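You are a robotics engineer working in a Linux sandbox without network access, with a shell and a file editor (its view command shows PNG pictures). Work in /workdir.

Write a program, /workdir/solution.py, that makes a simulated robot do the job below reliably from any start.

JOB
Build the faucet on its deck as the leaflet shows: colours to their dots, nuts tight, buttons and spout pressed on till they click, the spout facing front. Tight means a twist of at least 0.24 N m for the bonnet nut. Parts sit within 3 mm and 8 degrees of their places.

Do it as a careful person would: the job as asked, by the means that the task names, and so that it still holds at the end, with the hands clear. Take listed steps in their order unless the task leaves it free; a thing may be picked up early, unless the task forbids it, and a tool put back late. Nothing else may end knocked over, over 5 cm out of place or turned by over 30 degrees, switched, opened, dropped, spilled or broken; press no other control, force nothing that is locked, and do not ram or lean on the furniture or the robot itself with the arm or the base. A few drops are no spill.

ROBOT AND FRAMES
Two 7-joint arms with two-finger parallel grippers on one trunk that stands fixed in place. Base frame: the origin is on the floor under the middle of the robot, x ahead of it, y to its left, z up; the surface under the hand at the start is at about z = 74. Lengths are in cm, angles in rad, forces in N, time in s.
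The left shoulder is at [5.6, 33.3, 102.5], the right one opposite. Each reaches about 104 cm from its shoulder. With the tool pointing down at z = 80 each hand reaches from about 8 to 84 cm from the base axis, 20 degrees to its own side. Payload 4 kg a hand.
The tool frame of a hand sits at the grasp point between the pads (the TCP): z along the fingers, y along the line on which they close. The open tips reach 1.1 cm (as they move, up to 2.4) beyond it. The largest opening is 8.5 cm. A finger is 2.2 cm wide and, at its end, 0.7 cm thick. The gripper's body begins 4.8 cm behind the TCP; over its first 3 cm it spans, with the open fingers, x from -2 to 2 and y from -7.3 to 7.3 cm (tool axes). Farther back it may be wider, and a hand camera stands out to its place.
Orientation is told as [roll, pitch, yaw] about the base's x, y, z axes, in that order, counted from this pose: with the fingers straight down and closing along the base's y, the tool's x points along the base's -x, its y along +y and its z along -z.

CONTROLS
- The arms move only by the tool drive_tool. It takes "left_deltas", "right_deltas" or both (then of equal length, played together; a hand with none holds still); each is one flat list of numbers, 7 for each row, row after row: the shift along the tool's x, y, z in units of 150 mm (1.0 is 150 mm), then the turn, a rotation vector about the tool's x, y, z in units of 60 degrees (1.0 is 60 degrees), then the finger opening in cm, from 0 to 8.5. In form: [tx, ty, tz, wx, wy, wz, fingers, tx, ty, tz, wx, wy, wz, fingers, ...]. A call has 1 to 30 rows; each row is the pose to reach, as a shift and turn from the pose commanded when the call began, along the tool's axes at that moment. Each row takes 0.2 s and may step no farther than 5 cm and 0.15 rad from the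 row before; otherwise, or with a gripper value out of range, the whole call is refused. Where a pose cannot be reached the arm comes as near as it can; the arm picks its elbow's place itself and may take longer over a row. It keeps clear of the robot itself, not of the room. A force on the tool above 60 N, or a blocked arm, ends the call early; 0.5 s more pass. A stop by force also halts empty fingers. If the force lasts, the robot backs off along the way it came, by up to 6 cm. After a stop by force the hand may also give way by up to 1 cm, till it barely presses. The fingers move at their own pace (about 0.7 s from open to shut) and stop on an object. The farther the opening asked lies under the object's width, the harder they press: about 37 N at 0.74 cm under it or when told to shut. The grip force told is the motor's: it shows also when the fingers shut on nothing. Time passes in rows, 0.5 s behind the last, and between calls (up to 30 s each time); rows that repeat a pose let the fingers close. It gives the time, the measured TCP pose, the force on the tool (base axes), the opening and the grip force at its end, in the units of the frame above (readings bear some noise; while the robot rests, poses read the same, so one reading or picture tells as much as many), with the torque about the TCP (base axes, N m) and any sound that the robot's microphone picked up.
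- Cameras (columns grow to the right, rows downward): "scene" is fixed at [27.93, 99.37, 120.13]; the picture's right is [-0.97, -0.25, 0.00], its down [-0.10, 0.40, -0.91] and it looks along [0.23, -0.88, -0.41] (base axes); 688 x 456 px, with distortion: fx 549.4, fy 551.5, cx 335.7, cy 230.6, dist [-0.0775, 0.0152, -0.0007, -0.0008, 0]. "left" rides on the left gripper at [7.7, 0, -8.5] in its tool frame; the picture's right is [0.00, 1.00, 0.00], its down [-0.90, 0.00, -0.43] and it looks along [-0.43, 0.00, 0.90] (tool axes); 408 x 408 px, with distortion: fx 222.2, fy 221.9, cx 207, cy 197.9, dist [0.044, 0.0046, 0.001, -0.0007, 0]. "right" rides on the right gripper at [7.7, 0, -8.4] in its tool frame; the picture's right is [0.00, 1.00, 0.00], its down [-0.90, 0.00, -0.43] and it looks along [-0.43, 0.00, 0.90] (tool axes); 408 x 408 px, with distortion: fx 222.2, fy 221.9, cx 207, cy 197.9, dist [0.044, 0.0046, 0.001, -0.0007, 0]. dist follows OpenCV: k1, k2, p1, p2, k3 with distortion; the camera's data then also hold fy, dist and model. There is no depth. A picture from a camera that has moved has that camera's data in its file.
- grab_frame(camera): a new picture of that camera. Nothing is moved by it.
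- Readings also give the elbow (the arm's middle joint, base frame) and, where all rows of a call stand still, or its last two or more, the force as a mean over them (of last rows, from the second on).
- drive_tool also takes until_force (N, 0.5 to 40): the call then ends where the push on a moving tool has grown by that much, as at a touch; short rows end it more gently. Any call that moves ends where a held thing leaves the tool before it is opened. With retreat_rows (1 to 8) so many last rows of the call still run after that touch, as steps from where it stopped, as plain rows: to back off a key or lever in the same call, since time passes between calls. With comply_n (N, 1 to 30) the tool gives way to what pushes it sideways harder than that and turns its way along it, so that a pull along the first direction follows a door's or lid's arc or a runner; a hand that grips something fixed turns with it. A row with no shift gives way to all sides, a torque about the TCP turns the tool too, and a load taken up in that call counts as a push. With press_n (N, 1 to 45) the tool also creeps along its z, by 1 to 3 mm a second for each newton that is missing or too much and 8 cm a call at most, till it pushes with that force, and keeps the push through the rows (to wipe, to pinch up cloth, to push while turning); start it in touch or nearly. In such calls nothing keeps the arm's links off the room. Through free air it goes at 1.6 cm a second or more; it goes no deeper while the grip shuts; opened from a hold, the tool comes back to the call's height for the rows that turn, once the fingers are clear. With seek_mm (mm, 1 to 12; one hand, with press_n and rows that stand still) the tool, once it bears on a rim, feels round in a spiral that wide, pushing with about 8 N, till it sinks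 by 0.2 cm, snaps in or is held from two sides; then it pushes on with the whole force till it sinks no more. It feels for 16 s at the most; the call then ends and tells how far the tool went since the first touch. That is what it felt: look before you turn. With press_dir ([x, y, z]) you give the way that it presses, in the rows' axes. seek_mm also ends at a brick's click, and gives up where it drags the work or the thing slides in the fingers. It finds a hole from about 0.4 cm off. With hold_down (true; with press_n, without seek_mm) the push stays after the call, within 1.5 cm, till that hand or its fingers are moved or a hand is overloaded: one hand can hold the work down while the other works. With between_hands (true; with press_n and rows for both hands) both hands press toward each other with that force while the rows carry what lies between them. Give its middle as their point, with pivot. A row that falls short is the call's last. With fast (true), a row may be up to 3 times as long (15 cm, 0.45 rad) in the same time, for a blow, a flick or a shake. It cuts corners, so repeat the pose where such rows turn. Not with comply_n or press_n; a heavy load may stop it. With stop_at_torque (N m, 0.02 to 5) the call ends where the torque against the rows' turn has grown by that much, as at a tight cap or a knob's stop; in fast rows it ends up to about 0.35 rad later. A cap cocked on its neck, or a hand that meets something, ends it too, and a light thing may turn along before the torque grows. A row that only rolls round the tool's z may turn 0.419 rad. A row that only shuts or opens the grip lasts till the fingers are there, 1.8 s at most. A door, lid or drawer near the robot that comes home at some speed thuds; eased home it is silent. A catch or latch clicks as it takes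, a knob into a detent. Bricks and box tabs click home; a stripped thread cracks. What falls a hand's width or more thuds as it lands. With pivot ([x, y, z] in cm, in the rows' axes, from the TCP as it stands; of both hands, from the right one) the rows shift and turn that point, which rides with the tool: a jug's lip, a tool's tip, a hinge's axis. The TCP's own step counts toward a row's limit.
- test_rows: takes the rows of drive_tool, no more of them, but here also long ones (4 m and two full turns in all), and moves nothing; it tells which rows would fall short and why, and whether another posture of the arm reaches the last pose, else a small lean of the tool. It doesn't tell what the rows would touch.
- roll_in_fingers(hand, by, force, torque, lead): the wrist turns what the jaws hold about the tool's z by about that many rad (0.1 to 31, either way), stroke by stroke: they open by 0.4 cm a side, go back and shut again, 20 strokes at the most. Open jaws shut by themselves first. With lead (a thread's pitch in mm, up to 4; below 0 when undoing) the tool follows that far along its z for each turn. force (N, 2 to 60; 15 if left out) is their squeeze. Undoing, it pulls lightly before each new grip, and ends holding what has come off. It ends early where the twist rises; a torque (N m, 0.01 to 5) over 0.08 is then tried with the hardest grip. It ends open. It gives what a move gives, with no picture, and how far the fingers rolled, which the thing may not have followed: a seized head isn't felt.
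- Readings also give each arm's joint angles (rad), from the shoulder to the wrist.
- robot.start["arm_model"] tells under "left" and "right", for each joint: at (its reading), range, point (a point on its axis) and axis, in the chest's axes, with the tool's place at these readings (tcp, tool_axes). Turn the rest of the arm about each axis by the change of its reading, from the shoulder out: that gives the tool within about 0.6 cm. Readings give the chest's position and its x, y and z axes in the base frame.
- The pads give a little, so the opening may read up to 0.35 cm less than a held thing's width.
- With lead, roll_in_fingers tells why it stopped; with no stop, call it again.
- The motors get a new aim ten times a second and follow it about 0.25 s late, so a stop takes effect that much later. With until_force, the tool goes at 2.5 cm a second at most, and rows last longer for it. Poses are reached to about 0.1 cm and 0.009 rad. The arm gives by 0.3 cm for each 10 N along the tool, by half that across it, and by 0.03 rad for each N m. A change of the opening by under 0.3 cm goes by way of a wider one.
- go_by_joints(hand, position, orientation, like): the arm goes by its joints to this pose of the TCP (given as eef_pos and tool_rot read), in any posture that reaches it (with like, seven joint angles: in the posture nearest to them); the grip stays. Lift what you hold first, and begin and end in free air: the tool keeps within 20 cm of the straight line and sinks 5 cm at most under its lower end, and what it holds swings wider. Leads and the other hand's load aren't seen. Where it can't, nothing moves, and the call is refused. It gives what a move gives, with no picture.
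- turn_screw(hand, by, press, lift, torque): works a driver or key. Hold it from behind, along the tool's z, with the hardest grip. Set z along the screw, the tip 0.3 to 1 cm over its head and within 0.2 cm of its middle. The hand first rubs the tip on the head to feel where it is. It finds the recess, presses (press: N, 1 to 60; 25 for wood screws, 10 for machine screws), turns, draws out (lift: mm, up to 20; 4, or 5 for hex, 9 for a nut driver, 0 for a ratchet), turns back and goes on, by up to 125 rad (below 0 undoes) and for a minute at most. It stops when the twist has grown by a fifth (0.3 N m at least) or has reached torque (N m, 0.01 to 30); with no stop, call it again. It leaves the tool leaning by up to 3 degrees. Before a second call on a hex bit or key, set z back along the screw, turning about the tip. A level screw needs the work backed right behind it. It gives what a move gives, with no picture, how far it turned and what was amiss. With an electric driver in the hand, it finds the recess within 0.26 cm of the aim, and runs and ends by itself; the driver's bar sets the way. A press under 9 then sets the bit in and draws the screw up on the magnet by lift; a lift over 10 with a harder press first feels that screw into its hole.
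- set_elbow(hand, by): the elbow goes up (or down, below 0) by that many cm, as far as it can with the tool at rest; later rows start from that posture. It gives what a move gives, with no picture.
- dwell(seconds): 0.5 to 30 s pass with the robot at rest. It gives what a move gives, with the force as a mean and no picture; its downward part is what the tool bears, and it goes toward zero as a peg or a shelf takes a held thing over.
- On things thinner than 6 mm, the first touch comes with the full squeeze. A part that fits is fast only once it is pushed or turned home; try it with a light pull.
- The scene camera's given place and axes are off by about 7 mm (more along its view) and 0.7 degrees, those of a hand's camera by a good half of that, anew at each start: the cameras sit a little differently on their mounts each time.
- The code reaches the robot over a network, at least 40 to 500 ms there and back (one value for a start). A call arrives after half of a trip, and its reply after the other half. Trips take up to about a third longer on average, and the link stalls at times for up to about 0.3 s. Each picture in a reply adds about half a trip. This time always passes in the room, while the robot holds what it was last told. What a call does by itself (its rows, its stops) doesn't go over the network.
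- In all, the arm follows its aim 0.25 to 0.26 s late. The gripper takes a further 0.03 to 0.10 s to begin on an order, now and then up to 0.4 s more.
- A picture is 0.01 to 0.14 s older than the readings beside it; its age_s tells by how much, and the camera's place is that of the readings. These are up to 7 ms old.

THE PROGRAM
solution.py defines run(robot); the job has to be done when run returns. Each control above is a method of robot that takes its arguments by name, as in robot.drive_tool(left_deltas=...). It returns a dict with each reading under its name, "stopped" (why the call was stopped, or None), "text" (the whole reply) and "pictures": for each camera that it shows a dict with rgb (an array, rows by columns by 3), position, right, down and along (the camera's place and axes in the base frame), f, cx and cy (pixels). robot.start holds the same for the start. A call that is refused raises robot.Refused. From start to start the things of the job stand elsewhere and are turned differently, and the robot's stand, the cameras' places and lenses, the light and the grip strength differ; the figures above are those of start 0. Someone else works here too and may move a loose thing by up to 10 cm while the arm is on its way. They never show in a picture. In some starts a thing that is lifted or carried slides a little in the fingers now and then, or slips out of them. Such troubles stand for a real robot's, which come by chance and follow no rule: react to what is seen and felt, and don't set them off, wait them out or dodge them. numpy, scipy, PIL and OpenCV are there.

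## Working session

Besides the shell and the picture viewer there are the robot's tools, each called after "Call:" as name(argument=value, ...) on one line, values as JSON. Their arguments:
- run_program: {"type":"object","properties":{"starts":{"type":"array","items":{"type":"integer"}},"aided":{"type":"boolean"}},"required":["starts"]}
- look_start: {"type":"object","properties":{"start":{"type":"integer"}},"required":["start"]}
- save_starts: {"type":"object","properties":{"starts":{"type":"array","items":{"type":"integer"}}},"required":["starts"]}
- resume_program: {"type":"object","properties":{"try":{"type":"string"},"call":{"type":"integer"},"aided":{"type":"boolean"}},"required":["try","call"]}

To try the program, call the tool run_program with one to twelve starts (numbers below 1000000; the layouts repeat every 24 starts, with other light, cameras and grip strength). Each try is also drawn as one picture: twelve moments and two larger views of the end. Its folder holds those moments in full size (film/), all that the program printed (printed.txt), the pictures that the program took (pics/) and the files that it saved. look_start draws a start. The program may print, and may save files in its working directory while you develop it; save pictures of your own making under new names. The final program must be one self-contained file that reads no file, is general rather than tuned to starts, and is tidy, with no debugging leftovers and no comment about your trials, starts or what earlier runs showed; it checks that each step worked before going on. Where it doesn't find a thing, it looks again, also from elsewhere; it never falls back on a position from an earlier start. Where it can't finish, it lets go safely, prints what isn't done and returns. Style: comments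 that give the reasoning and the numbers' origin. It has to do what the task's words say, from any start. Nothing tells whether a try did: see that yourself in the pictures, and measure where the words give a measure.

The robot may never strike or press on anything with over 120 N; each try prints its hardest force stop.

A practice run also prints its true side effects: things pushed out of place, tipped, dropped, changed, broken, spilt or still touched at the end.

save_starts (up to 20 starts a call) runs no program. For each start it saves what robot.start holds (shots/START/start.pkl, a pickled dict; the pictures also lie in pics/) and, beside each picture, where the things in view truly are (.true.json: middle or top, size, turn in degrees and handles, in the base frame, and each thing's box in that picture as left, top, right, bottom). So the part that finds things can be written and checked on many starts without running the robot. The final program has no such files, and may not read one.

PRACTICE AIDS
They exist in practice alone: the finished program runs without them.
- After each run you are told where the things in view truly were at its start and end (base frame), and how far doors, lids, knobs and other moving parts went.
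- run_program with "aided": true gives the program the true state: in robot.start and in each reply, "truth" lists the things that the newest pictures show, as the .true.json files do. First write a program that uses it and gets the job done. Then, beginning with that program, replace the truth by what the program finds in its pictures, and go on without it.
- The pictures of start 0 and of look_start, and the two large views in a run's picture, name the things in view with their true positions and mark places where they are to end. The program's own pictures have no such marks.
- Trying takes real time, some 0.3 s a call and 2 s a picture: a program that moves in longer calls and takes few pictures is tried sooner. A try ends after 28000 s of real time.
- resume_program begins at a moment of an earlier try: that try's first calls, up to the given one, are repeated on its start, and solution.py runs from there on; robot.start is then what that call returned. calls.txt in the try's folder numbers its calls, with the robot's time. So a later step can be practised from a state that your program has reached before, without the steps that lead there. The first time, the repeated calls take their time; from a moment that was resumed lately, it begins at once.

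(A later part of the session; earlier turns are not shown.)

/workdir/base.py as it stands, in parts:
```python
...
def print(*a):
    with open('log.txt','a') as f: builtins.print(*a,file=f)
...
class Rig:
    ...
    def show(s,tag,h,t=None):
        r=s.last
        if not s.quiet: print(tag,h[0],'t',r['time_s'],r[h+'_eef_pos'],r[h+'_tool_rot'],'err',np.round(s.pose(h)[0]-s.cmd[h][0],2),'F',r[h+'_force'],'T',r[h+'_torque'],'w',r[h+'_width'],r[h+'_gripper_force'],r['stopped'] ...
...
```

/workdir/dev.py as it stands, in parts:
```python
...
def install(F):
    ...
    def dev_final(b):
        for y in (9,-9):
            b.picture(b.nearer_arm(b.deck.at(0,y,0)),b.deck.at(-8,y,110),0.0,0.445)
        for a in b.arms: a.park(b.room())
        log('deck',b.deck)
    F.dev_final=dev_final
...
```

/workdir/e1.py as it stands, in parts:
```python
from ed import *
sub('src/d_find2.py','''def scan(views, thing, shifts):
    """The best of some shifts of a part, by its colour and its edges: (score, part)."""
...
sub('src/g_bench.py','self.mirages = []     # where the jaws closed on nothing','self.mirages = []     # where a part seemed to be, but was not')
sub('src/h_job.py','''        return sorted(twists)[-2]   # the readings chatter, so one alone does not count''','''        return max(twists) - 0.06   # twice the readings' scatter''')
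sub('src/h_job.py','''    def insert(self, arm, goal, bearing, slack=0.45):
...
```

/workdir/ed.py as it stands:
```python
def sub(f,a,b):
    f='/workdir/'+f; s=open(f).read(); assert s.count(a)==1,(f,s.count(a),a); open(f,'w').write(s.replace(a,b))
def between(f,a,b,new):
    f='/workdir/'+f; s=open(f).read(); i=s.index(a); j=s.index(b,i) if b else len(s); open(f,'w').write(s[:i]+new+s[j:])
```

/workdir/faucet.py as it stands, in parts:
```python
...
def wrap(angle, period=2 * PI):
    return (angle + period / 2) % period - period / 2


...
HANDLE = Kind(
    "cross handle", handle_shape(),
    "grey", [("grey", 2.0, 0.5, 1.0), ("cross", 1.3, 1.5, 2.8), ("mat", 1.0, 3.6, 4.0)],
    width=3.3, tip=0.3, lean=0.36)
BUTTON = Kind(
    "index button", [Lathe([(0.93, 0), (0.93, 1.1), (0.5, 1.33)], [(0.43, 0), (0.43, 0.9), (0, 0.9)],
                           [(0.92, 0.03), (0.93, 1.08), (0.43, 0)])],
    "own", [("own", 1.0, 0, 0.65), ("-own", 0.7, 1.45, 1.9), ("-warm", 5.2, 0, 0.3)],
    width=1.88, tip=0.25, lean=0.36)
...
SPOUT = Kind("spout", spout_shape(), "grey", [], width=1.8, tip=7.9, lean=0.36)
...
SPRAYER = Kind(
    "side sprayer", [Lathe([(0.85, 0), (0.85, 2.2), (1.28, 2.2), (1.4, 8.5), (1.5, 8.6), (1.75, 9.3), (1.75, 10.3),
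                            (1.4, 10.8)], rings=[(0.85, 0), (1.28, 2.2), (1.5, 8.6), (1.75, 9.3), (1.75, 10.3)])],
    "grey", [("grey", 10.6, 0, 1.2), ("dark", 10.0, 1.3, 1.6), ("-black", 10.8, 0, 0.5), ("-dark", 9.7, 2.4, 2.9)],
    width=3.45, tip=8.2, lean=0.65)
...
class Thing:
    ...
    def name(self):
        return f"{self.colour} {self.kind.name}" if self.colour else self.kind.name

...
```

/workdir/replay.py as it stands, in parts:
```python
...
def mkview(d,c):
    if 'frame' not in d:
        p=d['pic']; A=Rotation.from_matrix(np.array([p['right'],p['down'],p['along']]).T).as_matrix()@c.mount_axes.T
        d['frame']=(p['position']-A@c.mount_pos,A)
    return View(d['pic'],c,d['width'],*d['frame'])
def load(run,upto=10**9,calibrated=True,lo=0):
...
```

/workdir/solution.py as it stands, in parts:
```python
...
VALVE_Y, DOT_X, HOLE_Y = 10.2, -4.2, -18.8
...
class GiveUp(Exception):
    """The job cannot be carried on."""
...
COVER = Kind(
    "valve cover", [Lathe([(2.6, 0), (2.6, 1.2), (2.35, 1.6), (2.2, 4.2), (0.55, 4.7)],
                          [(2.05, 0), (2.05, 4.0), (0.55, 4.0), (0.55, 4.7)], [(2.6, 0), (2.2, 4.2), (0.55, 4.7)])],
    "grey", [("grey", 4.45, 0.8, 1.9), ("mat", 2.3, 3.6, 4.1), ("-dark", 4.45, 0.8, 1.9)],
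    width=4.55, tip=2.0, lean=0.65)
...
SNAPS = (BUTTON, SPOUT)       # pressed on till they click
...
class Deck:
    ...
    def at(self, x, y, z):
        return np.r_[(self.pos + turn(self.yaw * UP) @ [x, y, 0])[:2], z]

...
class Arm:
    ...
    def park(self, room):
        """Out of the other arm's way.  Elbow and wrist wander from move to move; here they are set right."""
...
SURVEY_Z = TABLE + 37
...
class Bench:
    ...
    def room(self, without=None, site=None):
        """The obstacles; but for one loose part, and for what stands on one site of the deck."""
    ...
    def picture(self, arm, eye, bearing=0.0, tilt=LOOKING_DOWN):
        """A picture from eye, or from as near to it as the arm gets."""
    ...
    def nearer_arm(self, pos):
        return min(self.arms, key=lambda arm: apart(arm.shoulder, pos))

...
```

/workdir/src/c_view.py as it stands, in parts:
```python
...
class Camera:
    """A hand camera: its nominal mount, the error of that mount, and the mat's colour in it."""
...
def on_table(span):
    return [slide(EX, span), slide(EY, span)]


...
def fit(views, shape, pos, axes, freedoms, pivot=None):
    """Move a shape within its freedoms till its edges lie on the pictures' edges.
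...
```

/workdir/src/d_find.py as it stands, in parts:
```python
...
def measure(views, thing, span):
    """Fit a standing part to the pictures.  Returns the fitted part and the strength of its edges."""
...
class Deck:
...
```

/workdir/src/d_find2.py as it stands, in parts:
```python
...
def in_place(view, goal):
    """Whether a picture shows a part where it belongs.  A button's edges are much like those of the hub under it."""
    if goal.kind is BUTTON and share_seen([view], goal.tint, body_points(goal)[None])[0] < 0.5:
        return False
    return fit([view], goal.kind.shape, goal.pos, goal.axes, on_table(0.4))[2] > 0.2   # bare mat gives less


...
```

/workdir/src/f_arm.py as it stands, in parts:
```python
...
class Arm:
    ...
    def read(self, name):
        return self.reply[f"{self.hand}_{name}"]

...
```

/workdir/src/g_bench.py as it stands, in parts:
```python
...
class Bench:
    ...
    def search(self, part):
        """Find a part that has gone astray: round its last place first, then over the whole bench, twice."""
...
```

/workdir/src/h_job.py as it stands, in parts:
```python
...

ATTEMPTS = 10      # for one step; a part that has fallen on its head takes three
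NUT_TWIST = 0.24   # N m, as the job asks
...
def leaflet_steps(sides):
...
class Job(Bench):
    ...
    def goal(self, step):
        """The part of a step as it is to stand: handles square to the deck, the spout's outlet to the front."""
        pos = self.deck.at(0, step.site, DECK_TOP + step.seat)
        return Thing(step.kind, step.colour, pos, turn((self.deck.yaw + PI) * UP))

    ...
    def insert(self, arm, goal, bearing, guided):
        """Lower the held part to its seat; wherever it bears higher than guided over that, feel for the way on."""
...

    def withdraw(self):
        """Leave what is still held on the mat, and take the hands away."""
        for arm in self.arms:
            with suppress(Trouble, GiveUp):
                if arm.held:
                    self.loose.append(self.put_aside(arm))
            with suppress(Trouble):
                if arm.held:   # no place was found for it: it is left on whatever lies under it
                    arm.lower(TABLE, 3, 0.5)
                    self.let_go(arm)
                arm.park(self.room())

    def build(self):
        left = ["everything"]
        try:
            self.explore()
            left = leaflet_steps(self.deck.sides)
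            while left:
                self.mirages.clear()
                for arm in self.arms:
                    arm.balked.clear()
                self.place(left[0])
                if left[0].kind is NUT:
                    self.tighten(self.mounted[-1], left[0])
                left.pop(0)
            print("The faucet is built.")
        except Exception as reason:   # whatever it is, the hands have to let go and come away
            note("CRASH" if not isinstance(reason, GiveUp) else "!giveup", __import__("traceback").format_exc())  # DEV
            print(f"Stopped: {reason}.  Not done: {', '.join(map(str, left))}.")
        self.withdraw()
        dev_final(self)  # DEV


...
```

View /workdir/v/a.png

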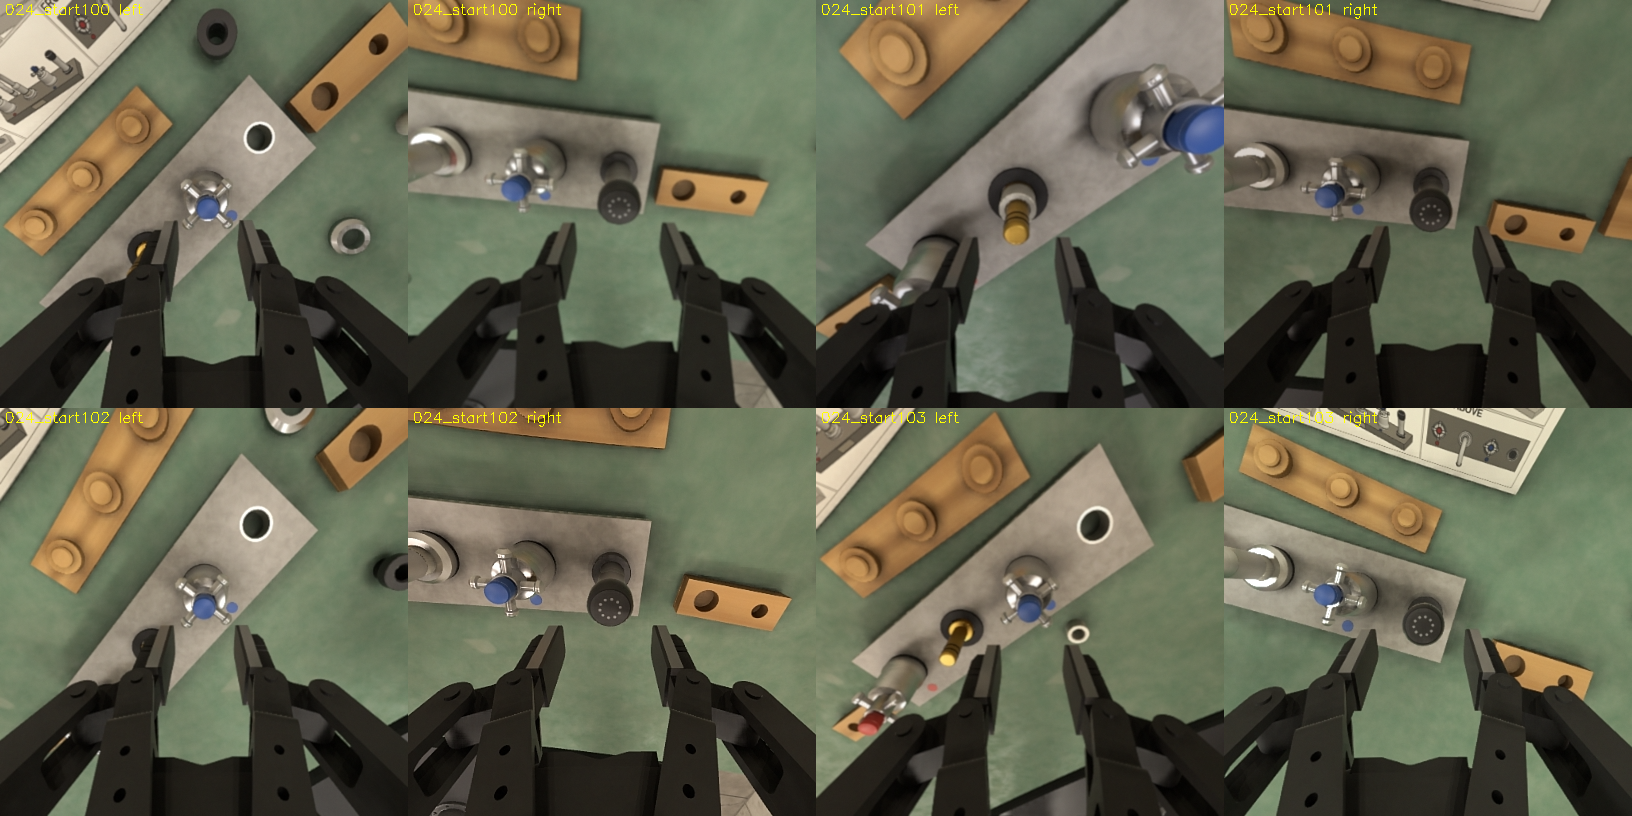

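```bash
cd /workdir; export OMP_NUM_THREADS=1; cat > t_fin.py <<'EOF'
from replay import *
import ast
for run in sorted(glob.glob('runs/020*')+glob.glob('runs/019*')+glob.glob('runs/023*')+glob.glob('runs/018*')):
    L=open(run+'/log.txt').read()
    m=re.search(r'deck Deck\(pos=array\(\[(.*?)\]\), yaw=np.float64\((.*?)\), sides=(.*)\)',L)
    if not m: continue
    deck=Deck(np.array([float(x) for x in m.group(1).split(',')]),float(m.group(2)),ast.literal_eval(m.group(3)))
    V=[]
    for f in sorted(glob.glob(run+'/p0*.pkl'))[-2:]:
        d=pickle.load(open(f,'rb'))
        c=Camera.__new__(Camera); c.mount_pos,c.mount_axes=d['mount']; c.error=d['error']; c.mat=d['mat']
        V.append(mkview(d,c))
    j=Job.__new__(Job); j.deck=deck; out=[]
    for s in leaflet_steps(deck.sides):
        if s.kind in (HANDLE,BUTTON,SPOUT,SPRAYER):
            g=j.goal(s); q=max(fit([v],g.kind.shape,g.pos,g.axes,on_table(0.4))[2] for v in V)
            out.append('%s %.2f %d'%(g.kind.name[-6:],q,any(in_place(v,g) for v in V)))
            if s.kind is SPOUT:
                t,q=measure(V,g,0.3); out.append('yaw %.3f'%wrap(t.yaw-g.yaw))
    print(run[5:],'built' in L,out)
EOF
python3 t_fin.py
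```

```text
020_start13 False ['handle 0.34 1', 'button 0.59 1', 'handle 0.25 1', 'button 0.46 0', 'spout 0.15 0', 'yaw -0.047', 'prayer 0.45 1']
020_start15 True ['handle 0.36 1', 'button 0.56 1', 'handle 0.37 1', 'button 0.55 1', 'spout 0.46 1', 'yaw 0.000', 'prayer 0.50 1']
020_start16 False ['handle 0.36 1', 'button 0.57 1', 'handle 0.35 1', 'button 0.56 1', 'spout 0.16 0', 'yaw 0.180', 'prayer 0.38 1']
020_start17 True ['handle 0.35 1', 'button 0.57 1', 'handle 0.32 1', 'button 0.55 1', 'spout 0.44 1', 'yaw 0.003', 'prayer 0.54 1']
020_start18 True ['handle 0.32 1', 'button 0.55 1', 'handle 0.34 1', 'button 0.57 1', 'spout 0.37 1', 'yaw 0.016', 'prayer 0.56 1']
020_start21 False ['handle 0.23 1', 'button 0.32 0', 'handle 0.23 1', 'button 0.25 0', 'spout 0.17 0', 'yaw 0.048', 'prayer 0.32 1']
020_start25 True ['handle 0.37 1', 'button 0.58 1', 'handle 0.35 1', 'button 0.57 1', 'spout 0.45 1', 'yaw 0.003', 'prayer 0.54 1']
020_start33 True ['handle 0.34 1', 'button 0.56 1', 'handle 0.33 1', 'button 0.57 1', 'spout 0.40 1', 'yaw 0.009', 'prayer 0.55 1']
023_start1 False ['handle 0.22 1', 'button 0.18 0', 'handle 0.21 1', 'button 0.21 0', 'spout 0.16 0', 'yaw -0.038', 'prayer 0.39 1']
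023_start2 False ['handle 0.40 1', 'button 0.37 0', 'handle 0.32 1', 'button 0.55 1', 'spout 0.40 1', 'yaw 0.009', 'prayer 0.54 1']
```

```bash
cd /workdir; export OMP_NUM_THREADS=1; cat > t_aft.py <<'EOF'
import re,glob,numpy as np
R={}
for run in sorted(sum((glob.glob('runs/%s*'%a) for a in('015','016','017','018','019','020','021','022','023')),[])):
    try: L=open(run+'/log.txt').read().replace('array','').replace('np.float64','')
    except: continue
    for m in re.finditer(r'#(\d+) after (?:red |blue )?(.*?) dz (\S+) q (\S+) \[(.*?)\] q (\S+) true (.*)',L):
        t=re.search(r'\[\(+\[(.*?)\]\), (\d+)',m.group(7))
        R.setdefault(m.group(2),[]).append((float(m.group(3)),float(m.group(4)),float(m.group(6)),run[5:],m.group(1),t and (t.group(1),t.group(2))))
for k,r in R.items():
    a=np.array([x[:3] for x in r]); print('%-15s'%k,len(r),'dz',np.percentile(a[:,0],[0,5,50,95,100]).round(2),'q',np.percentile(a[:,2],[0,5,50]).round(2))
    for x in r:
        if abs(x[0])>0.5: print('      ',x)
EOF
python3 t_aft.py
```

```text
gasket          67 dz [-0.47 -0.26 -0.06  0.12  0.18] q [0.59 0.6  0.65]
cartridge       47 dz [-0.02  0.02  0.12  0.49  1.71] q [0.44 0.47 0.54]
       (0.75, 0.63, 0.66, '015_start35', '234', ('-0.  ,  0.01,  0.  ', '0'))
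       (0.55, 0.47, 0.53, '017_start33', '83', ('-0.06,  0.01,  0.  ', '0'))
       (1.71, 0.74, 0.63, '020_start18', '249', ('0.04, 0.02, 0.  ', '0'))
bonnet nut      46 dz [-0.25 -0.18 -0.08  0.02  0.04] q [0.52 0.52 0.57]
valve cover     33 dz [-0.63 -0.46 -0.18  0.68  0.71] q [0.33 0.34 0.41]
       (0.52, 0.32, 0.33, '015_start29', '185', (' 0.08, -0.05, -0.05', '0'))
       (0.71, 0.34, 0.36, '015_start34', '167', (' 0.06,  0.06, -0.05', '0'))
       (-0.63, 0.38, 0.37, '015_start35', '278', (' 0.1 , -0.09, -0.05', '0'))
       (0.7, 0.36, 0.4, '020_start13', '210', (' 0.04,  0.12, -0.05', '0'))
       (0.64, 0.38, 0.4, '020_start15', '213', (' 0.08,  0.01, -0.05', '0'))
       (0.66, 0.33, 0.36, '023_start2', '630', ('-0.08, -0.03, -0.05', '0'))
cross handle    29 dz [-0.32 -0.23 -0.06  0.15  0.18] q [0.33 0.34 0.37]
index button    33 dz [-0.75 -0.41 -0.08  0.15  0.2 ] q [0.31 0.51 0.56]
       (-0.55, 0.52, 0.55, '020_start16', '361', None)
       (-0.75, 0.28, 0.31, '023_start2', '372', None)
swivel bush     16 dz [-0.4  -0.3  -0.12  0.07  0.09] q [0.62 0.62 0.65]
spout flange    16 dz [-0.26 -0.16  0.05  0.26  0.28] q [0.46 0.46 0.5 ]
spout           15 dz [-1.56 -1.41 -0.26  0.11  0.15] q [0.29 0.3  0.35]
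       (-1.56, 0.34, 0.31, '015_start25', '361', None)
       (-1.1, 0.31, 0.3, '015_start26', '388', None)
       (-0.87, 0.35, 0.38, '015_start29', '388', None)
       (-1.34, 0.33, 0.32, '015_start32', '351', None)
       (-0.73, 0.35, 0.39, '015_start34', '355', None)
       (-0.66, 0.28, 0.29, '015_start35', '375', None)
       (-1.04, 0.34, 0.36, '015_start38', '339', None)
sprayer collar  15 dz [-0.14 -0.12 -0.02  0.54  1.16] q [0.31 0.44 0.62]
       (1.16, 0.22, 0.31, '015_start36', '422', ('-0.87,  0.5 ,  1.8 ', '88'))
side sprayer    14 dz [-0.16 -0.15  0.04  0.25  0.46] q [0.52 0.52 0.54]
```

```bash
cd /workdir; cat > /tmp/e.py <<'EOF'
import sys; sys.path.insert(0,'/workdir')
from ed import *
sub('src/d_find2.py','''    return fit([view], goal.kind.shape, goal.pos, goal.axes, on_table(0.4))[2] > 0.2   # bare mat gives less
''','''    # Chrome mirrors what is round it, so its edges score only 0.3, against 0.45 or more; two thirds of that must show.
    least = 0.2 if goal.kind in (COVER, HANDLE, SPOUT) else 0.3
    return fit([view], goal.kind.shape, goal.pos, goal.axes, on_table(0.4))[2] > least
''')
sub('src/h_job.py','''    def withdraw(self):''','''    def inspect(self, steps):
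        """A last look at what tops each post, since later steps passed over it.  Returns the steps that are amiss."""
        def amiss(goal):
            askew = goal.kind is SPOUT and abs(wrap(measure(views, goal, 0.3)[0].yaw - goal.yaw)) > np.radians(8)
            return askew or not any(in_place(view, goal) for view in views)

        eyes = [self.deck.at(-8, y, SURVEY_Z) for y in (-VALVE_Y, VALVE_Y)]
        views = [self.picture(self.nearer_arm(eye), eye) for eye in eyes]
        return [step for step in steps if step.kind in SNAPS and amiss(self.goal(step))]

    def withdraw(self):''')
sub('src/h_job.py','''            print("The faucet is built.")
''','''            left = self.inspect(leaflet_steps(self.deck.sides))
            if left:
                raise GiveUp("the last look shows a fault")
            print("The faucet is built.")
''')
sub('src/h_job.py','''ATTEMPTS = 10 ''','''ATTEMPTS = 14 ''')
s=open('/workdir/dev.py').read()
s=s.replace('''        for y in (9,-9):
            b.picture(b.nearer_arm(b.deck.at(0,y,0)),b.deck.at(-8,y,110),0.0,0.445)
        for a in b.arms: a.park(b.room())
''','')
open('/workdir/dev.py','w').write(s)
EOF
python3 /tmp/e.py; sh build.sh; cp wrapper.py solution.py
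```

```text
(no output)
```

Call:
run_program(starts=[104,105,106,107,108,109,110,111], aided=true)

```text
start 104: the program ran to its end; ended at 1146 s after 488 calls; force stops 0; side effects: none; picture: runs/025_start104/film.png
truly, at the start (base frame, cm): faucet display deck middle [58.5, -10.4, 78.7], turned -91.0 degrees; base gasket middle [72.0, -2.8, 75.6], turned -87.0 degrees; base gasket middle [72.5, -11.6, 75.6], turned -87.0 degrees; base gasket middle [73.0, -20.4, 75.6], turned -87.0 degrees; red cartridge middle [72.9, 8.2, 77.6], turned -60.0 degrees; valve cover middle [77.5, 40.3, 76.3], turned -12.0 degrees; cross handle middle [57.0, -61.3, 75.0], turned 114.0 degrees; blue cartridge middle [40.4, 11.2, 77.6], turned 64.0 degrees; valve cover middle [79.3, 17.8, 76.3], turned 167.0 degrees; cross handle middle [66.2, -39.9, 75.0], turned 86.0 degrees; spout flange middle [40.1, -9.2, 74.7], turned -83.0 degrees; swivel bush middle [42.7, -20.5, 75.0], turned 148.0 degrees; sprayer collar middle [83.6, -50.0, 75.5], turned 174.0 degrees; side sprayer middle [79.8, -41.2, 79.4], turned -53.0 degrees; bonnet nut middle [65.6, 25.0, 74.8], turned -74.0 degrees; red index button middle [57.2, 33.6, 74.7], turned 65.0 degrees
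truly, at the end (base frame, cm): faucet display deck middle [58.5, -10.4, 78.7], turned -91.0 degrees; base gasket middle [58.5, -6.5, 77.6], turned -78.0 degrees; valve cover middle [58.6, 3.7, 80.1], turned -46.0 degrees; cross handle middle [58.4, -16.6, 83.5], turned -91.0 degrees; valve cover middle [58.3, -16.7, 80.1], turned 151.0 degrees; cross handle middle [58.7, 3.8, 83.5], turned 179.0 degrees; spout flange middle [58.6, -6.4, 78.5], turned -76.0 degrees; swivel bush middle [58.6, -6.4, 79.2], turned 177.0 degrees; sprayer collar middle [58.4, -25.3, 77.1], turned -121.0 degrees; side sprayer middle [58.4, -25.3, 81.6], turned -38.0 degrees; red index button middle [58.7, 3.8, 85.2], turned 36.0 degrees; blue index button middle [58.4, -16.6, 85.2], turned 63.0 degrees; gooseneck spout middle [54.2, -6.4, 87.3], turned -90.0 degrees; sprayer holder middle [55.0, -38.5, 75.0], turned -90.0 degrees; spout holder middle [64.3, -51.5, 76.3], turned -97.0 degrees; number four tile middle [48.0, -83.4, 78.2], turned -90.0 degrees

start 105: the program ran to its end; ended at 1183 s after 510 calls; force stops 0; side effects: none; picture: runs/025_start105/film.png
truly, at the start (base frame, cm): faucet display deck middle [56.5, -6.2, 78.7], turned -93.0 degrees; base gasket middle [71.1, -0.2, 75.6], turned -87.0 degrees; base gasket middle [71.5, -9.0, 75.6], turned -87.0 degrees; base gasket middle [72.0, -17.8, 75.6], turned -87.0 degrees; red cartridge middle [82.7, 35.0, 77.6], turned -27.0 degrees; valve cover middle [71.9, 44.7, 76.3], turned 167.0 degrees; cross handle middle [69.5, -32.2, 75.0], turned 87.0 degrees; blue cartridge middle [44.9, -18.0, 77.6], turned -180.0 degrees; valve cover middle [73.6, 25.7, 76.3], turned -24.0 degrees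; cross handle middle [33.8, -28.5, 75.0], turned -156.0 degrees; spout flange middle [76.8, -41.0, 74.7], turned 113.0 degrees; swivel bush middle [62.6, -43.3, 75.0], turned 107.0 degrees; sprayer collar middle [45.3, -26.0, 75.5], turned -164.0 degrees; side sprayer middle [48.7, -47.9, 79.4], turned -121.0 degrees; bonnet nut middle [63.8, 25.2, 74.8], turned 87.0 degrees; red index button middle [57.8, 33.3, 74.7], turned -36.0 degrees
truly, at the end (base frame, cm): faucet display deck middle [56.5, -6.2, 78.7], turned -93.0 degrees; base gasket middle [56.7, -2.2, 77.6], turned -74.0 degrees; valve cover middle [56.3, -12.3, 80.1], turned 116.0 degrees; cross handle middle [56.3, -12.4, 83.5], turned 87.0 degrees; valve cover middle [57.1, 8.0, 80.1], turned -44.0 degrees; cross handle middle [57.2, 8.0, 83.5], turned -93.0 degrees; spout flange middle [56.8, -2.2, 78.5], turned 166.0 degrees; swivel bush middle [56.8, -2.2, 79.2], turned 166.0 degrees; sprayer collar middle [55.9, -20.9, 77.1], turned -115.0 degrees; side sprayer middle [56.0, -21.0, 81.6], turned -88.0 degrees; red index button middle [57.1, 8.0, 85.2], turned -65.0 degrees; blue index button middle [56.3, -12.4, 85.2], turned 29.0 degrees; gooseneck spout middle [52.4, -2.2, 87.3], turned -91.0 degrees; sprayer holder middle [55.0, -38.5, 75.0], turned -90.0 degrees; spout holder middle [72.4, -55.7, 76.3], turned -80.0 degrees; cartridge holder middle [55.0, 21.5, 74.8], turned -90.0 degrees

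start 106: the program ran to its end; ended at 1022 s after 473 calls; force stops 0; side effects: none; picture: runs/025_start106/film.png
truly, at the start (base frame, cm): faucet display deck middle [58.3, -8.0, 78.7], turned -89.0 degrees; base gasket middle [69.9, -0.3, 75.6], turned -92.0 degrees; base gasket middle [69.6, -9.0, 75.6], turned -92.0 degrees; base gasket middle [69.2, -17.8, 75.6], turned -92.0 degrees; red cartridge middle [81.8, 30.1, 77.6], turned -2.0 degrees; valve cover middle [70.9, 10.9, 76.3], turned 162.0 degrees; cross handle middle [67.8, -33.2, 75.0], turned 109.0 degrees; blue cartridge middle [48.4, 30.2, 77.6], turned 148.0 degrees; valve cover middle [44.5, 13.3, 76.3], turned -156.0 degrees; cross handle middle [68.4, -43.2, 75.0], turned -113.0 degrees; spout flange middle [86.9, -39.1, 74.7], turned 92.0 degrees; swivel bush middle [80.0, -40.1, 75.0], turned -113.0 degrees; sprayer collar middle [60.2, -36.8, 75.5], turned -88.0 degrees; side sprayer middle [46.0, -20.3, 79.4], turned 159.0 degrees; bonnet nut middle [72.0, 21.7, 74.8], turned 163.0 degrees; red index button middle [74.6, 28.7, 74.7], turned 58.0 degrees
truly, at the end (base frame, cm): faucet display deck middle [58.3, -8.0, 78.7], turned -89.0 degrees; base gasket middle [58.3, -3.9, 77.6], turned -84.0 degrees; valve cover middle [58.4, -14.1, 80.1], turned 139.0 degrees; cross handle middle [58.1, 6.2, 83.5], turned -179.0 degrees; valve cover middle [58.0, 6.1, 80.1], turned -156.0 degrees; cross handle middle [58.5, -14.2, 83.5], turned -89.0 degrees; spout flange middle [58.2, -3.9, 78.5], turned 170.0 degrees; swivel bush middle [58.2, -3.9, 79.2], turned -47.0 degrees; sprayer collar middle [58.7, -22.7, 77.1], turned -28.0 degrees; side sprayer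 middle [58.7, -22.8, 81.6], turned 153.0 degrees; red index button middle [58.0, 6.3, 85.2], turned 20.0 degrees; blue index button middle [58.5, -14.2, 85.2], turned 32.0 degrees; gooseneck spout middle [53.9, -4.1, 87.3], turned -88.0 degrees; spout holder middle [56.8, -53.2, 76.3], turned -73.0 degrees; sprayer holder middle [55.0, -38.5, 75.0], turned -90.0 degrees; number four tile middle [48.0, -83.4, 78.2], turned -90.0 degrees

start 107: the program ran to its end; ended at 1136 s after 504 calls; force stops 0; side effects: none; picture: runs/025_start107/film.png
truly, at the start (base frame, cm): faucet display deck middle [61.0, -11.3, 78.7], turned -90.0 degrees; base gasket middle [75.9, -0.8, 75.6], turned -97.0 degrees; base gasket middle [74.9, -9.6, 75.6], turned -97.0 degrees; base gasket middle [73.9, -18.3, 75.6], turned -97.0 degrees; red cartridge middle [52.2, -14.7, 77.6], turned 108.0 degrees; valve cover middle [42.6, 4.8, 76.3], turned -95.0 degrees; cross handle middle [83.4, -43.8, 75.0], turned 79.0 degrees; blue cartridge middle [88.2, 14.9, 77.6], turned -24.0 degrees; valve cover middle [59.1, 28.3, 76.3], turned -11.0 degrees; cross handle middle [49.5, -52.4, 75.0], turned -123.0 degrees; spout flange middle [74.3, -36.5, 74.7], turned 165.0 degrees; swivel bush middle [75.6, -43.7, 75.0], turned 47.0 degrees; sprayer collar middle [68.8, -49.8, 75.5], turned 73.0 degrees; side sprayer middle [49.7, -35.2, 79.4], turned 98.0 degrees; bonnet nut middle [75.1, 20.6, 74.8], turned 86.0 degrees; red index button middle [70.1, 30.3, 74.7], turned -100.0 degrees
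truly, at the end (base frame, cm): faucet display deck middle [61.0, -11.3, 78.7], turned -90.0 degrees; base gasket middle [61.0, -7.3, 77.6], turned -90.0 degrees; valve cover middle [61.1, 3.1, 80.1], turned -86.0 degrees; cross handle middle [61.0, -17.5, 83.5], turned 90.0 degrees; valve cover middle [60.9, -17.4, 80.1], turned -49.0 degrees; cross handle middle [61.1, 2.9, 83.5], turned -89.0 degrees; spout flange middle [61.0, -7.2, 78.5], turned -153.0 degrees; swivel bush middle [61.1, -7.3, 79.2], turned 126.0 degrees; sprayer collar middle [61.0, -26.0, 77.1], turned 141.0 degrees; side sprayer middle [61.0, -26.0, 81.6], turned 108.0 degrees; red index button middle [61.1, 3.0, 85.2], turned -126.0 degrees; blue index button middle [61.0, -17.5, 85.2], turned -19.0 degrees; gooseneck spout middle [56.7, -7.1, 87.3], turned -92.0 degrees; sprayer holder middle [60.0, -43.5, 75.0], turned -90.0 degrees; spout holder middle [61.9, -63.4, 76.3], turned -94.0 degrees; number four tile middle [53.0, -88.4, 78.2], turned -90.0 degrees

start 108: the program ran to its end; ended at 1223 s after 566 calls; force stops 0; side effects: none; picture: runs/025_start108/film.png
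truly, at the start (base frame, cm): faucet display deck middle [59.7, -10.3, 78.7], turned -89.0 degrees; base gasket middle [70.4, -5.0, 75.6], turned -85.0 degrees; base gasket middle [71.1, -13.8, 75.6], turned -85.0 degrees; base gasket middle [71.8, -22.6, 75.6], turned -85.0 degrees; red cartridge middle [42.2, 9.7, 77.6], turned 52.0 degrees; valve cover middle [83.6, 33.0, 76.3], turned 101.0 degrees; cross handle middle [70.0, -34.8, 75.0], turned -115.0 degrees; blue cartridge middle [68.8, 11.7, 77.6], turned -15.0 degrees; valve cover middle [43.6, 25.6, 76.3], turned 142.0 degrees; cross handle middle [84.0, -37.3, 75.0], turned -85.0 degrees; spout flange middle [38.9, -39.1, 74.7], turned -178.0 degrees; swivel bush middle [77.7, -45.8, 75.0], turned -112.0 degrees; sprayer collar middle [58.9, -50.1, 75.5], turned 121.0 degrees; side sprayer middle [87.2, -50.1, 79.4], turned 170.0 degrees; bonnet nut middle [74.4, 24.0, 74.8], turned 74.0 degrees; red index button middle [76.9, 38.1, 74.7], turned -117.0 degrees
truly, at the end (base frame, cm): faucet display deck middle [59.7, -10.3, 78.7], turned -89.0 degrees; base gasket middle [59.8, -16.4, 77.6], turned -61.0 degrees; base gasket middle [59.6, -6.2, 77.6], turned -30.0 degrees; base gasket middle [59.5, 3.9, 77.6], turned -101.0 degrees; valve cover middle [59.8, -16.4, 80.1], turned 81.0 degrees; cross handle middle [59.6, 4.0, 83.5], turned -90.0 degrees; valve cover middle [59.6, 4.0, 80.1], turned 125.0 degrees; cross handle middle [59.8, -16.4, 83.5], turned -90.0 degrees; spout flange middle [59.7, -6.2, 78.5], turned -126.0 degrees; swivel bush middle [59.7, -6.2, 79.2], turned -78.0 degrees; sprayer collar middle [59.9, -25.0, 77.1], turned -122.0 degrees; side sprayer middle [59.9, -25.1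, 81.6], turned -170.0 degrees; red index button middle [59.6, 4.0, 85.2], turned -149.0 degrees; blue index button middle [59.8, -16.4, 85.2], turned 53.0 degrees; gooseneck spout middle [55.4, -6.3, 87.3], turned -89.0 degrees; sprayer holder middle [60.0, -38.5, 75.0], turned -90.0 degrees

start 109: the program ran to its end; ended at 1132 s after 509 calls; force stops 0; side effects: none; picture: runs/025_start109/film.png
truly, at the start (base frame, cm): faucet display deck middle [57.2, -4.3, 78.7], turned -89.0 degrees; base gasket middle [68.7, 5.0, 75.6], turned -87.0 degrees; base gasket middle [69.2, -3.8, 75.6], turned -87.0 degrees; base gasket middle [69.6, -12.6, 75.6], turned -87.0 degrees; red cartridge middle [44.7, 1.6, 77.6], turned -38.0 degrees; valve cover middle [83.8, 30.2, 76.3], turned -157.0 degrees; cross handle middle [71.9, -24.6, 75.0], turned 112.0 degrees; blue cartridge middle [69.7, 44.2, 77.6], turned 176.0 degrees; valve cover middle [68.5, 19.5, 76.3], turned 179.0 degrees; cross handle middle [85.4, -28.5, 75.0], turned -64.0 degrees; spout flange middle [64.9, -33.7, 74.7], turned -101.0 degrees; swivel bush middle [69.4, -44.3, 75.0], turned 159.0 degrees; sprayer collar middle [34.6, -8.5, 75.5], turned -176.0 degrees; side sprayer middle [45.1, -5.9, 79.4], turned 153.0 degrees; bonnet nut middle [60.9, 32.0, 74.8], turned -168.0 degrees; red index button middle [69.4, 34.8, 74.7], turned 108.0 degrees
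truly, at the end (base frame, cm): faucet display deck middle [57.2, -4.3, 78.7], turned -89.0 degrees; base gasket middle [57.1, 9.8, 77.6], turned -103.0 degrees; base gasket middle [57.2, -0.3, 77.6], turned -102.0 degrees; valve cover middle [57.4, -10.6, 80.1], turned 166.0 degrees; cross handle middle [57.1, 10.0, 83.5], turned -179.0 degrees; valve cover middle [57.1, 10.0, 80.1], turned 167.0 degrees; cross handle middle [57.4, -10.5, 83.5], turned 1.0 degrees; spout flange middle [57.2, -0.3, 78.5], turned -54.0 degrees; swivel bush middle [57.2, -0.3, 79.2], turned -144.0 degrees; sprayer collar middle [57.5, -19.2, 77.1], turned -158.0 degrees; side sprayer middle [57.5, -19.2, 81.6], turned 74.0 degrees; red index button middle [57.1, 9.9, 85.2], turned 127.0 degrees; blue index button middle [57.4, -10.5, 85.2], turned 48.0 degrees; gooseneck spout middle [52.9, -0.4, 87.3], turned -88.0 degrees; spout holder middle [57.3, -50.4, 76.3], turned -88.0 degrees; sprayer holder middle [55.0, -33.5, 75.0], turned -90.0 degrees

start 110: the program ran to its end; ended at 1058 s after 480 calls; force stops 0; side effects: none; picture: runs/025_start110/film.png
truly, at the start (base frame, cm): faucet display deck middle [58.3, -18.0, 78.7], turned -91.0 degrees; base gasket middle [69.8, -13.2, 75.6], turned -90.0 degrees; base gasket middle [69.8, -22.0, 75.6], turned -90.0 degrees; base gasket middle [69.9, -30.8, 75.6], turned -90.0 degrees; red cartridge middle [72.0, 7.7, 77.6], turned -61.0 degrees; valve cover middle [35.7, -7.6, 76.3], turned -90.0 degrees; cross handle middle [34.5, -46.2, 75.0], turned -38.0 degrees; blue cartridge middle [43.1, -10.3, 77.6], turned 19.0 degrees; valve cover middle [81.8, 15.8, 76.3], turned -94.0 degrees; cross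 handle middle [70.2, -46.3, 75.0], turned 12.0 degrees; spout flange middle [81.1, -46.0, 74.7], turned -121.0 degrees; swivel bush middle [73.8, -37.9, 75.0], turned 155.0 degrees; sprayer collar middle [46.4, -24.4, 75.5], turned -8.0 degrees; side sprayer middle [69.9, -71.5, 79.4], turned 92.0 degrees; bonnet nut middle [65.8, 11.5, 74.8], turned 111.0 degrees; red index button middle [69.1, 23.0, 74.7], turned 81.0 degrees
truly, at the end (base frame, cm): faucet display deck middle [58.3, -18.0, 78.7], turned -91.0 degrees; base gasket middle [58.4, -13.9, 77.6], turned -87.0 degrees; base gasket middle [58.2, -24.2, 77.6], turned -52.0 degrees; blue cartridge middle [58.2, -24.2, 81.8], turned -3.0 degrees; valve cover middle [58.0, -24.2, 80.1], turned -129.0 degrees; spout flange middle [58.4, -14.0, 78.5], turned -77.0 degrees; swivel bush middle [58.4, -14.0, 79.2], turned -121.0 degrees; sprayer collar middle [57.9, -32.8, 77.1], turned -18.0 degrees; side sprayer middle [58.0, -32.8, 81.6], turned 123.0 degrees; gooseneck spout middle [54.0, -14.0, 87.3], turned -90.0 degrees; sprayer holder middle [55.0, -48.5, 75.0], turned -90.0 degrees; spout holder middle [75.9, -61.0, 76.3], turned -66.0 degrees

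start 111: the program ran to its end; ended at 1996 s after 785 calls; force stops 0; side effects: none; picture: runs/025_start111/film.png
truly, at the start (base frame, cm): faucet display deck middle [58.2, -9.9, 78.7], turned -92.0 degrees; base gasket middle [72.9, -1.0, 75.6], turned -101.0 degrees; base gasket middle [71.3, -9.6, 75.6], turned -101.0 degrees; base gasket middle [69.7, -18.3, 75.6], turned -101.0 degrees; red cartridge middle [71.2, 12.2, 77.6], turned 139.0 degrees; valve cover middle [50.7, 19.8, 76.3], turned -46.0 degrees; cross handle middle [73.6, -36.4, 75.0], turned 9.0 degrees; blue cartridge middle [47.6, 26.8, 77.6], turned 58.0 degrees; valve cover middle [80.1, 29.2, 76.3], turned 152.0 degrees; cross handle middle [46.4, -33.8, 75.0], turned -94.0 degrees; spout flange middle [47.5, -51.3, 74.7], turned 126.0 degrees; swivel bush middle [70.8, -28.3, 75.0], turned 180.0 degrees; sprayer collar middle [64.4, -53.2, 75.5], turned -174.0 degrees; side sprayer middle [87.9, -38.7, 79.4], turned -134.0 degrees; bonnet nut middle [77.8, 19.9, 74.8], turned -11.0 degrees; red index button middle [63.8, 39.7, 74.7], turned 158.0 degrees
truly, at the end (base frame, cm): faucet display deck middle [58.2, -9.9, 78.7], turned -92.0 degrees; base gasket middle [58.4, -5.9, 77.6], turned -92.0 degrees; valve cover middle [58.6, 4.4, 80.1], turned -43.0 degrees; cross handle middle [58.1, -16.2, 83.5], turned 87.0 degrees; valve cover middle [58.1, -16.1, 80.1], turned 135.0 degrees; cross handle middle [58.7, 4.2, 83.5], turned -91.0 degrees; spout flange middle [58.4, -5.9, 78.5], turned -168.0 degrees; swivel bush middle [58.4, -6.0, 79.2], turned -143.0 degrees; sprayer collar middle [57.9, -24.7, 77.1], turned -112.0 degrees; side sprayer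 middle [57.9, -24.7, 81.6], turned -130.0 degrees; red index button middle [58.7, 4.2, 85.2], turned 123.0 degrees; blue index button middle [58.1, -16.2, 85.2], turned 35.0 degrees; gooseneck spout middle [54.0, -5.9, 87.3], turned -91.0 degrees; sprayer holder middle [59.7, -40.1, 75.0], turned -89.0 degrees; cartridge holder middle [60.0, 21.5, 74.8], turned -90.0 degrees
```

```bash
cd /workdir; python3 summ.py 025 | cut -c1-260
```

```text
== runs/025_start104 seeks 3
226.7 #100 held above gasket across -0.23 q 0.62 true [(([-0.01, -0.03, -0.44]), 1, -78.0)]
988.4 #407 edges spout 0.34 [ 0.59 -0.06  0.  ]
990.4 #409 edges spout 0.34 [-0.57  0.07  0.  ]
1138.3 #487 PRINT The faucet is built.
1145.6 #488 END cpu 39.638215251
== runs/025_start105 seeks 3
488.2 #194 twist [ 0.    0.12  0.08  0.02  0.07  0.26  0.35  0.34  0.34  0.32  0.25  0.21  0.19  0.13  0.09 -0.02  0.24]
843.0 #337 twist [ 0.    0.21  0.15  0.08  0.11 -0.02  0.16  0.26  0.27  0.35  0.31  0.22  0.21  0.26  0.11  0.14  0.09]
1175.9 #509 PRINT The faucet is built.
1182.9 #510 END cpu 39.427290014
== runs/025_start106 seeks 0
431.6 #187 twist [0.   0.37 0.41 0.43 0.17 0.3  0.28 0.16 0.17 0.11 0.04 0.03 0.26 0.45 0.39 0.35 0.32]
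917.9 #411 edges spout 0.36 [-0.68 -0.28  0.  ]
1015.1 #472 PRINT The faucet is built.
1021.8 #473 END cpu 38.041556884
== runs/025_start107 seeks 3
625.3 #275 edges bonnet nut 0.06 [ 0.59 -0.34  0.  ]
628.1 #277 edges bonnet nut 0.03 [ 0.31 -0.45  0.  ]
628.1 #277 sight bonnet nut 12 0.76 [-4.7   5.01  0.  ]
1128.5 #503 PRINT The faucet is built.
1135.7 #504 END cpu 40.116927356000005
== runs/025_start108 seeks 0
439.5 #190 twist [0.   0.39 0.41 0.27 0.32 0.25 0.2  0.23 0.15 0.09 0.01 0.21 0.39 0.39 0.3  0.3  0.29]
446.3 #193 sight valve cover 2.5 0.28 [ 0.11 -0.05  0.  ]
761.3 #324   . drive l 28  [79.35, 25.37, 80.82] [-0.005, 0.361, 3.018] F [0.0, -0.7, -0.4] T [0.11, -0.01, 0.03] w 3.09 0.0 stopped in row 7 (left hand): the held thing left the tool
761.3 #324 PRINT valve cover at the right valve: the part left the fingers
807.6 #344 !found valve cover [84.32 31.75 76.35] lean 0 true [(([-0.02, -0.05, -0.05]), 0)]
877.9 #377   . drive r 11  [76.35, -35.33, 79.94] [-0.003, 0.506, -2.677] F [0.1, 1.0, 0.5] T [-0.1, 0.0, -0.03] w 0.6 0.1 stopped in row 7 (right hand): the held thing left the tool
877.9 #377 PRINT cross handle at the right valve: the part left the fingers
927.4 #396 !found cross handle [ 83.92 -36.93  75.  ] lean 0 true [(([-0.02,  0.03,  0.  ]), 0)]
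1216.5 #565 PRINT The faucet is built.
1223.4 #566 END cpu 90.375706858
== runs/025_start109 seeks 0
488.0 #202 twist [0.   0.24 0.27 0.23 0.2  0.13 0.09 0.04 0.1  0.35 0.35 0.28 0.25 0.24 0.21 0.14 0.11]
807.3 #332 twist [ 0.    0.05  0.09  0.1   0.07  0.04 -0.18  0.2   0.19  0.3   0.23  0.19  0.17  0.15  0.13  0.04  0.01]
822.5 #338 edges valve cover 0.04 [0.64 0.53 0.  ]
825.2 #340 edges valve cover 0.04 [-0.03 -0.57  0.  ]
825.2 #340 sight valve cover 12 0.42 [8.51 1.89 0.  ]
1025.0 #449 edges spout 0.4 [-0.52  0.03  0.  ]
1125.5 #508 PRINT The faucet is built.
1132.2 #509 END cpu 37.903020217
== runs/025_start110 seeks 4
1050.9 #479 PRINT The faucet is built.
1057.8 #480 END cpu 37.005543696000004
== runs/025_start111 seeks 3
318.7 #162   . drive l 14  [65.57, 14.63, 81.91] [-0.003, 0.005, 2.843] F [0.2, -1.4, 1.7] T [0.12, -0.05, 0.03] w 2.05 0.0 stopped in row 7 (left hand): the held thing left the tool
318.7 #162 PRINT bonnet nut at the left valve: the part left the fingers
369.5 #182 !found bonnet nut [69.15 20.88 74.8 ] lean 0 true [(([-0.05,  0.02,  0.  ]), 0)]
874.6 #349   . drive l 26  [75.44, 20.38, 81.25] [-0.002, 0.248, 2.949] F [-0.8, -1.0, 2.7] T [0.21, -0.04, 0.0] w 3.1 0.0 stopped in row 8 (left hand): the held thing left the tool
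874.6 #349 PRINT valve cover at the right valve: the part left the fingers
923.4 #369 !found valve cover [75.9  20.49 76.35] lean 0 true [(([-0.  , -0.09, -0.05]), 0)]
1230.7 #541   . drive r 18  [57.32, -25.0, 91.98] [0.011, 0.499, -2.45] F [0.3, -0.1, -0.1] T [-0.01, 0.02, 0.01] w 1.96 0.0 stopped in row 18 (right hand): the held thing left the tool
1230.7 #541 PRINT side sprayer at the sprayer hole: the part left the fingers
1285.1 #561 !found side sprayer [ 63.39 -30.52  75.6 ] lean 85 true [(([ 0.11,  0.02, -0.1 ]), 87)]
1371.2 #586 !found side sprayer [ 63.74 -30.43  75.6 ] lean 84 true [(([ 0.06,  0.03, -0.1 ]), 87)]
1459.3 #611 !found side sprayer [ 63.78 -30.42  75.58] lean 84 true [(([ 0.12,  0.02, -0.08]), 87)]
1544.7 #636 !found side sprayer [ 60.25 -30.65  75.49] lean 86 true [(([ 0.05, -0.05,  0.01]), 87)]
1631.3 #661 !found side sprayer [ 57.78 -31.91  75.37] lean 96 true [(([0.12, 0.01, 0.13]), 87)]
1715.8 #686 !found side sprayer [ 53.59 -31.91  75.91] lean 91 true [(([ 0.21, -0.09, -0.41]), 87)]
1743.0 #693 held gripped side sprayer across 0.00 q 0.25 true [(([-0.01,  0.66,  0.42]), 87, 97.0)]
1826.4 #721 !found side sprayer [ 47.47 -32.61  75.49] lean 86 true [(([-0.07, -0.09,  0.01]), 87)]
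1859.9 #731 held gripped side sprayer across -0.04 q 0.31 true [(([-0.06,  0.01,  0.01]), 87, -43.0)]
1930.1 #759 !found side sprayer [ 47.94 -32.96  79.4 ] lean 0 true [(([0.06, 0.06, 0.  ]), 0)]
1988.5 #784 PRINT The faucet is built.
1995.5 #785 END cpu 323.21415563299996
```

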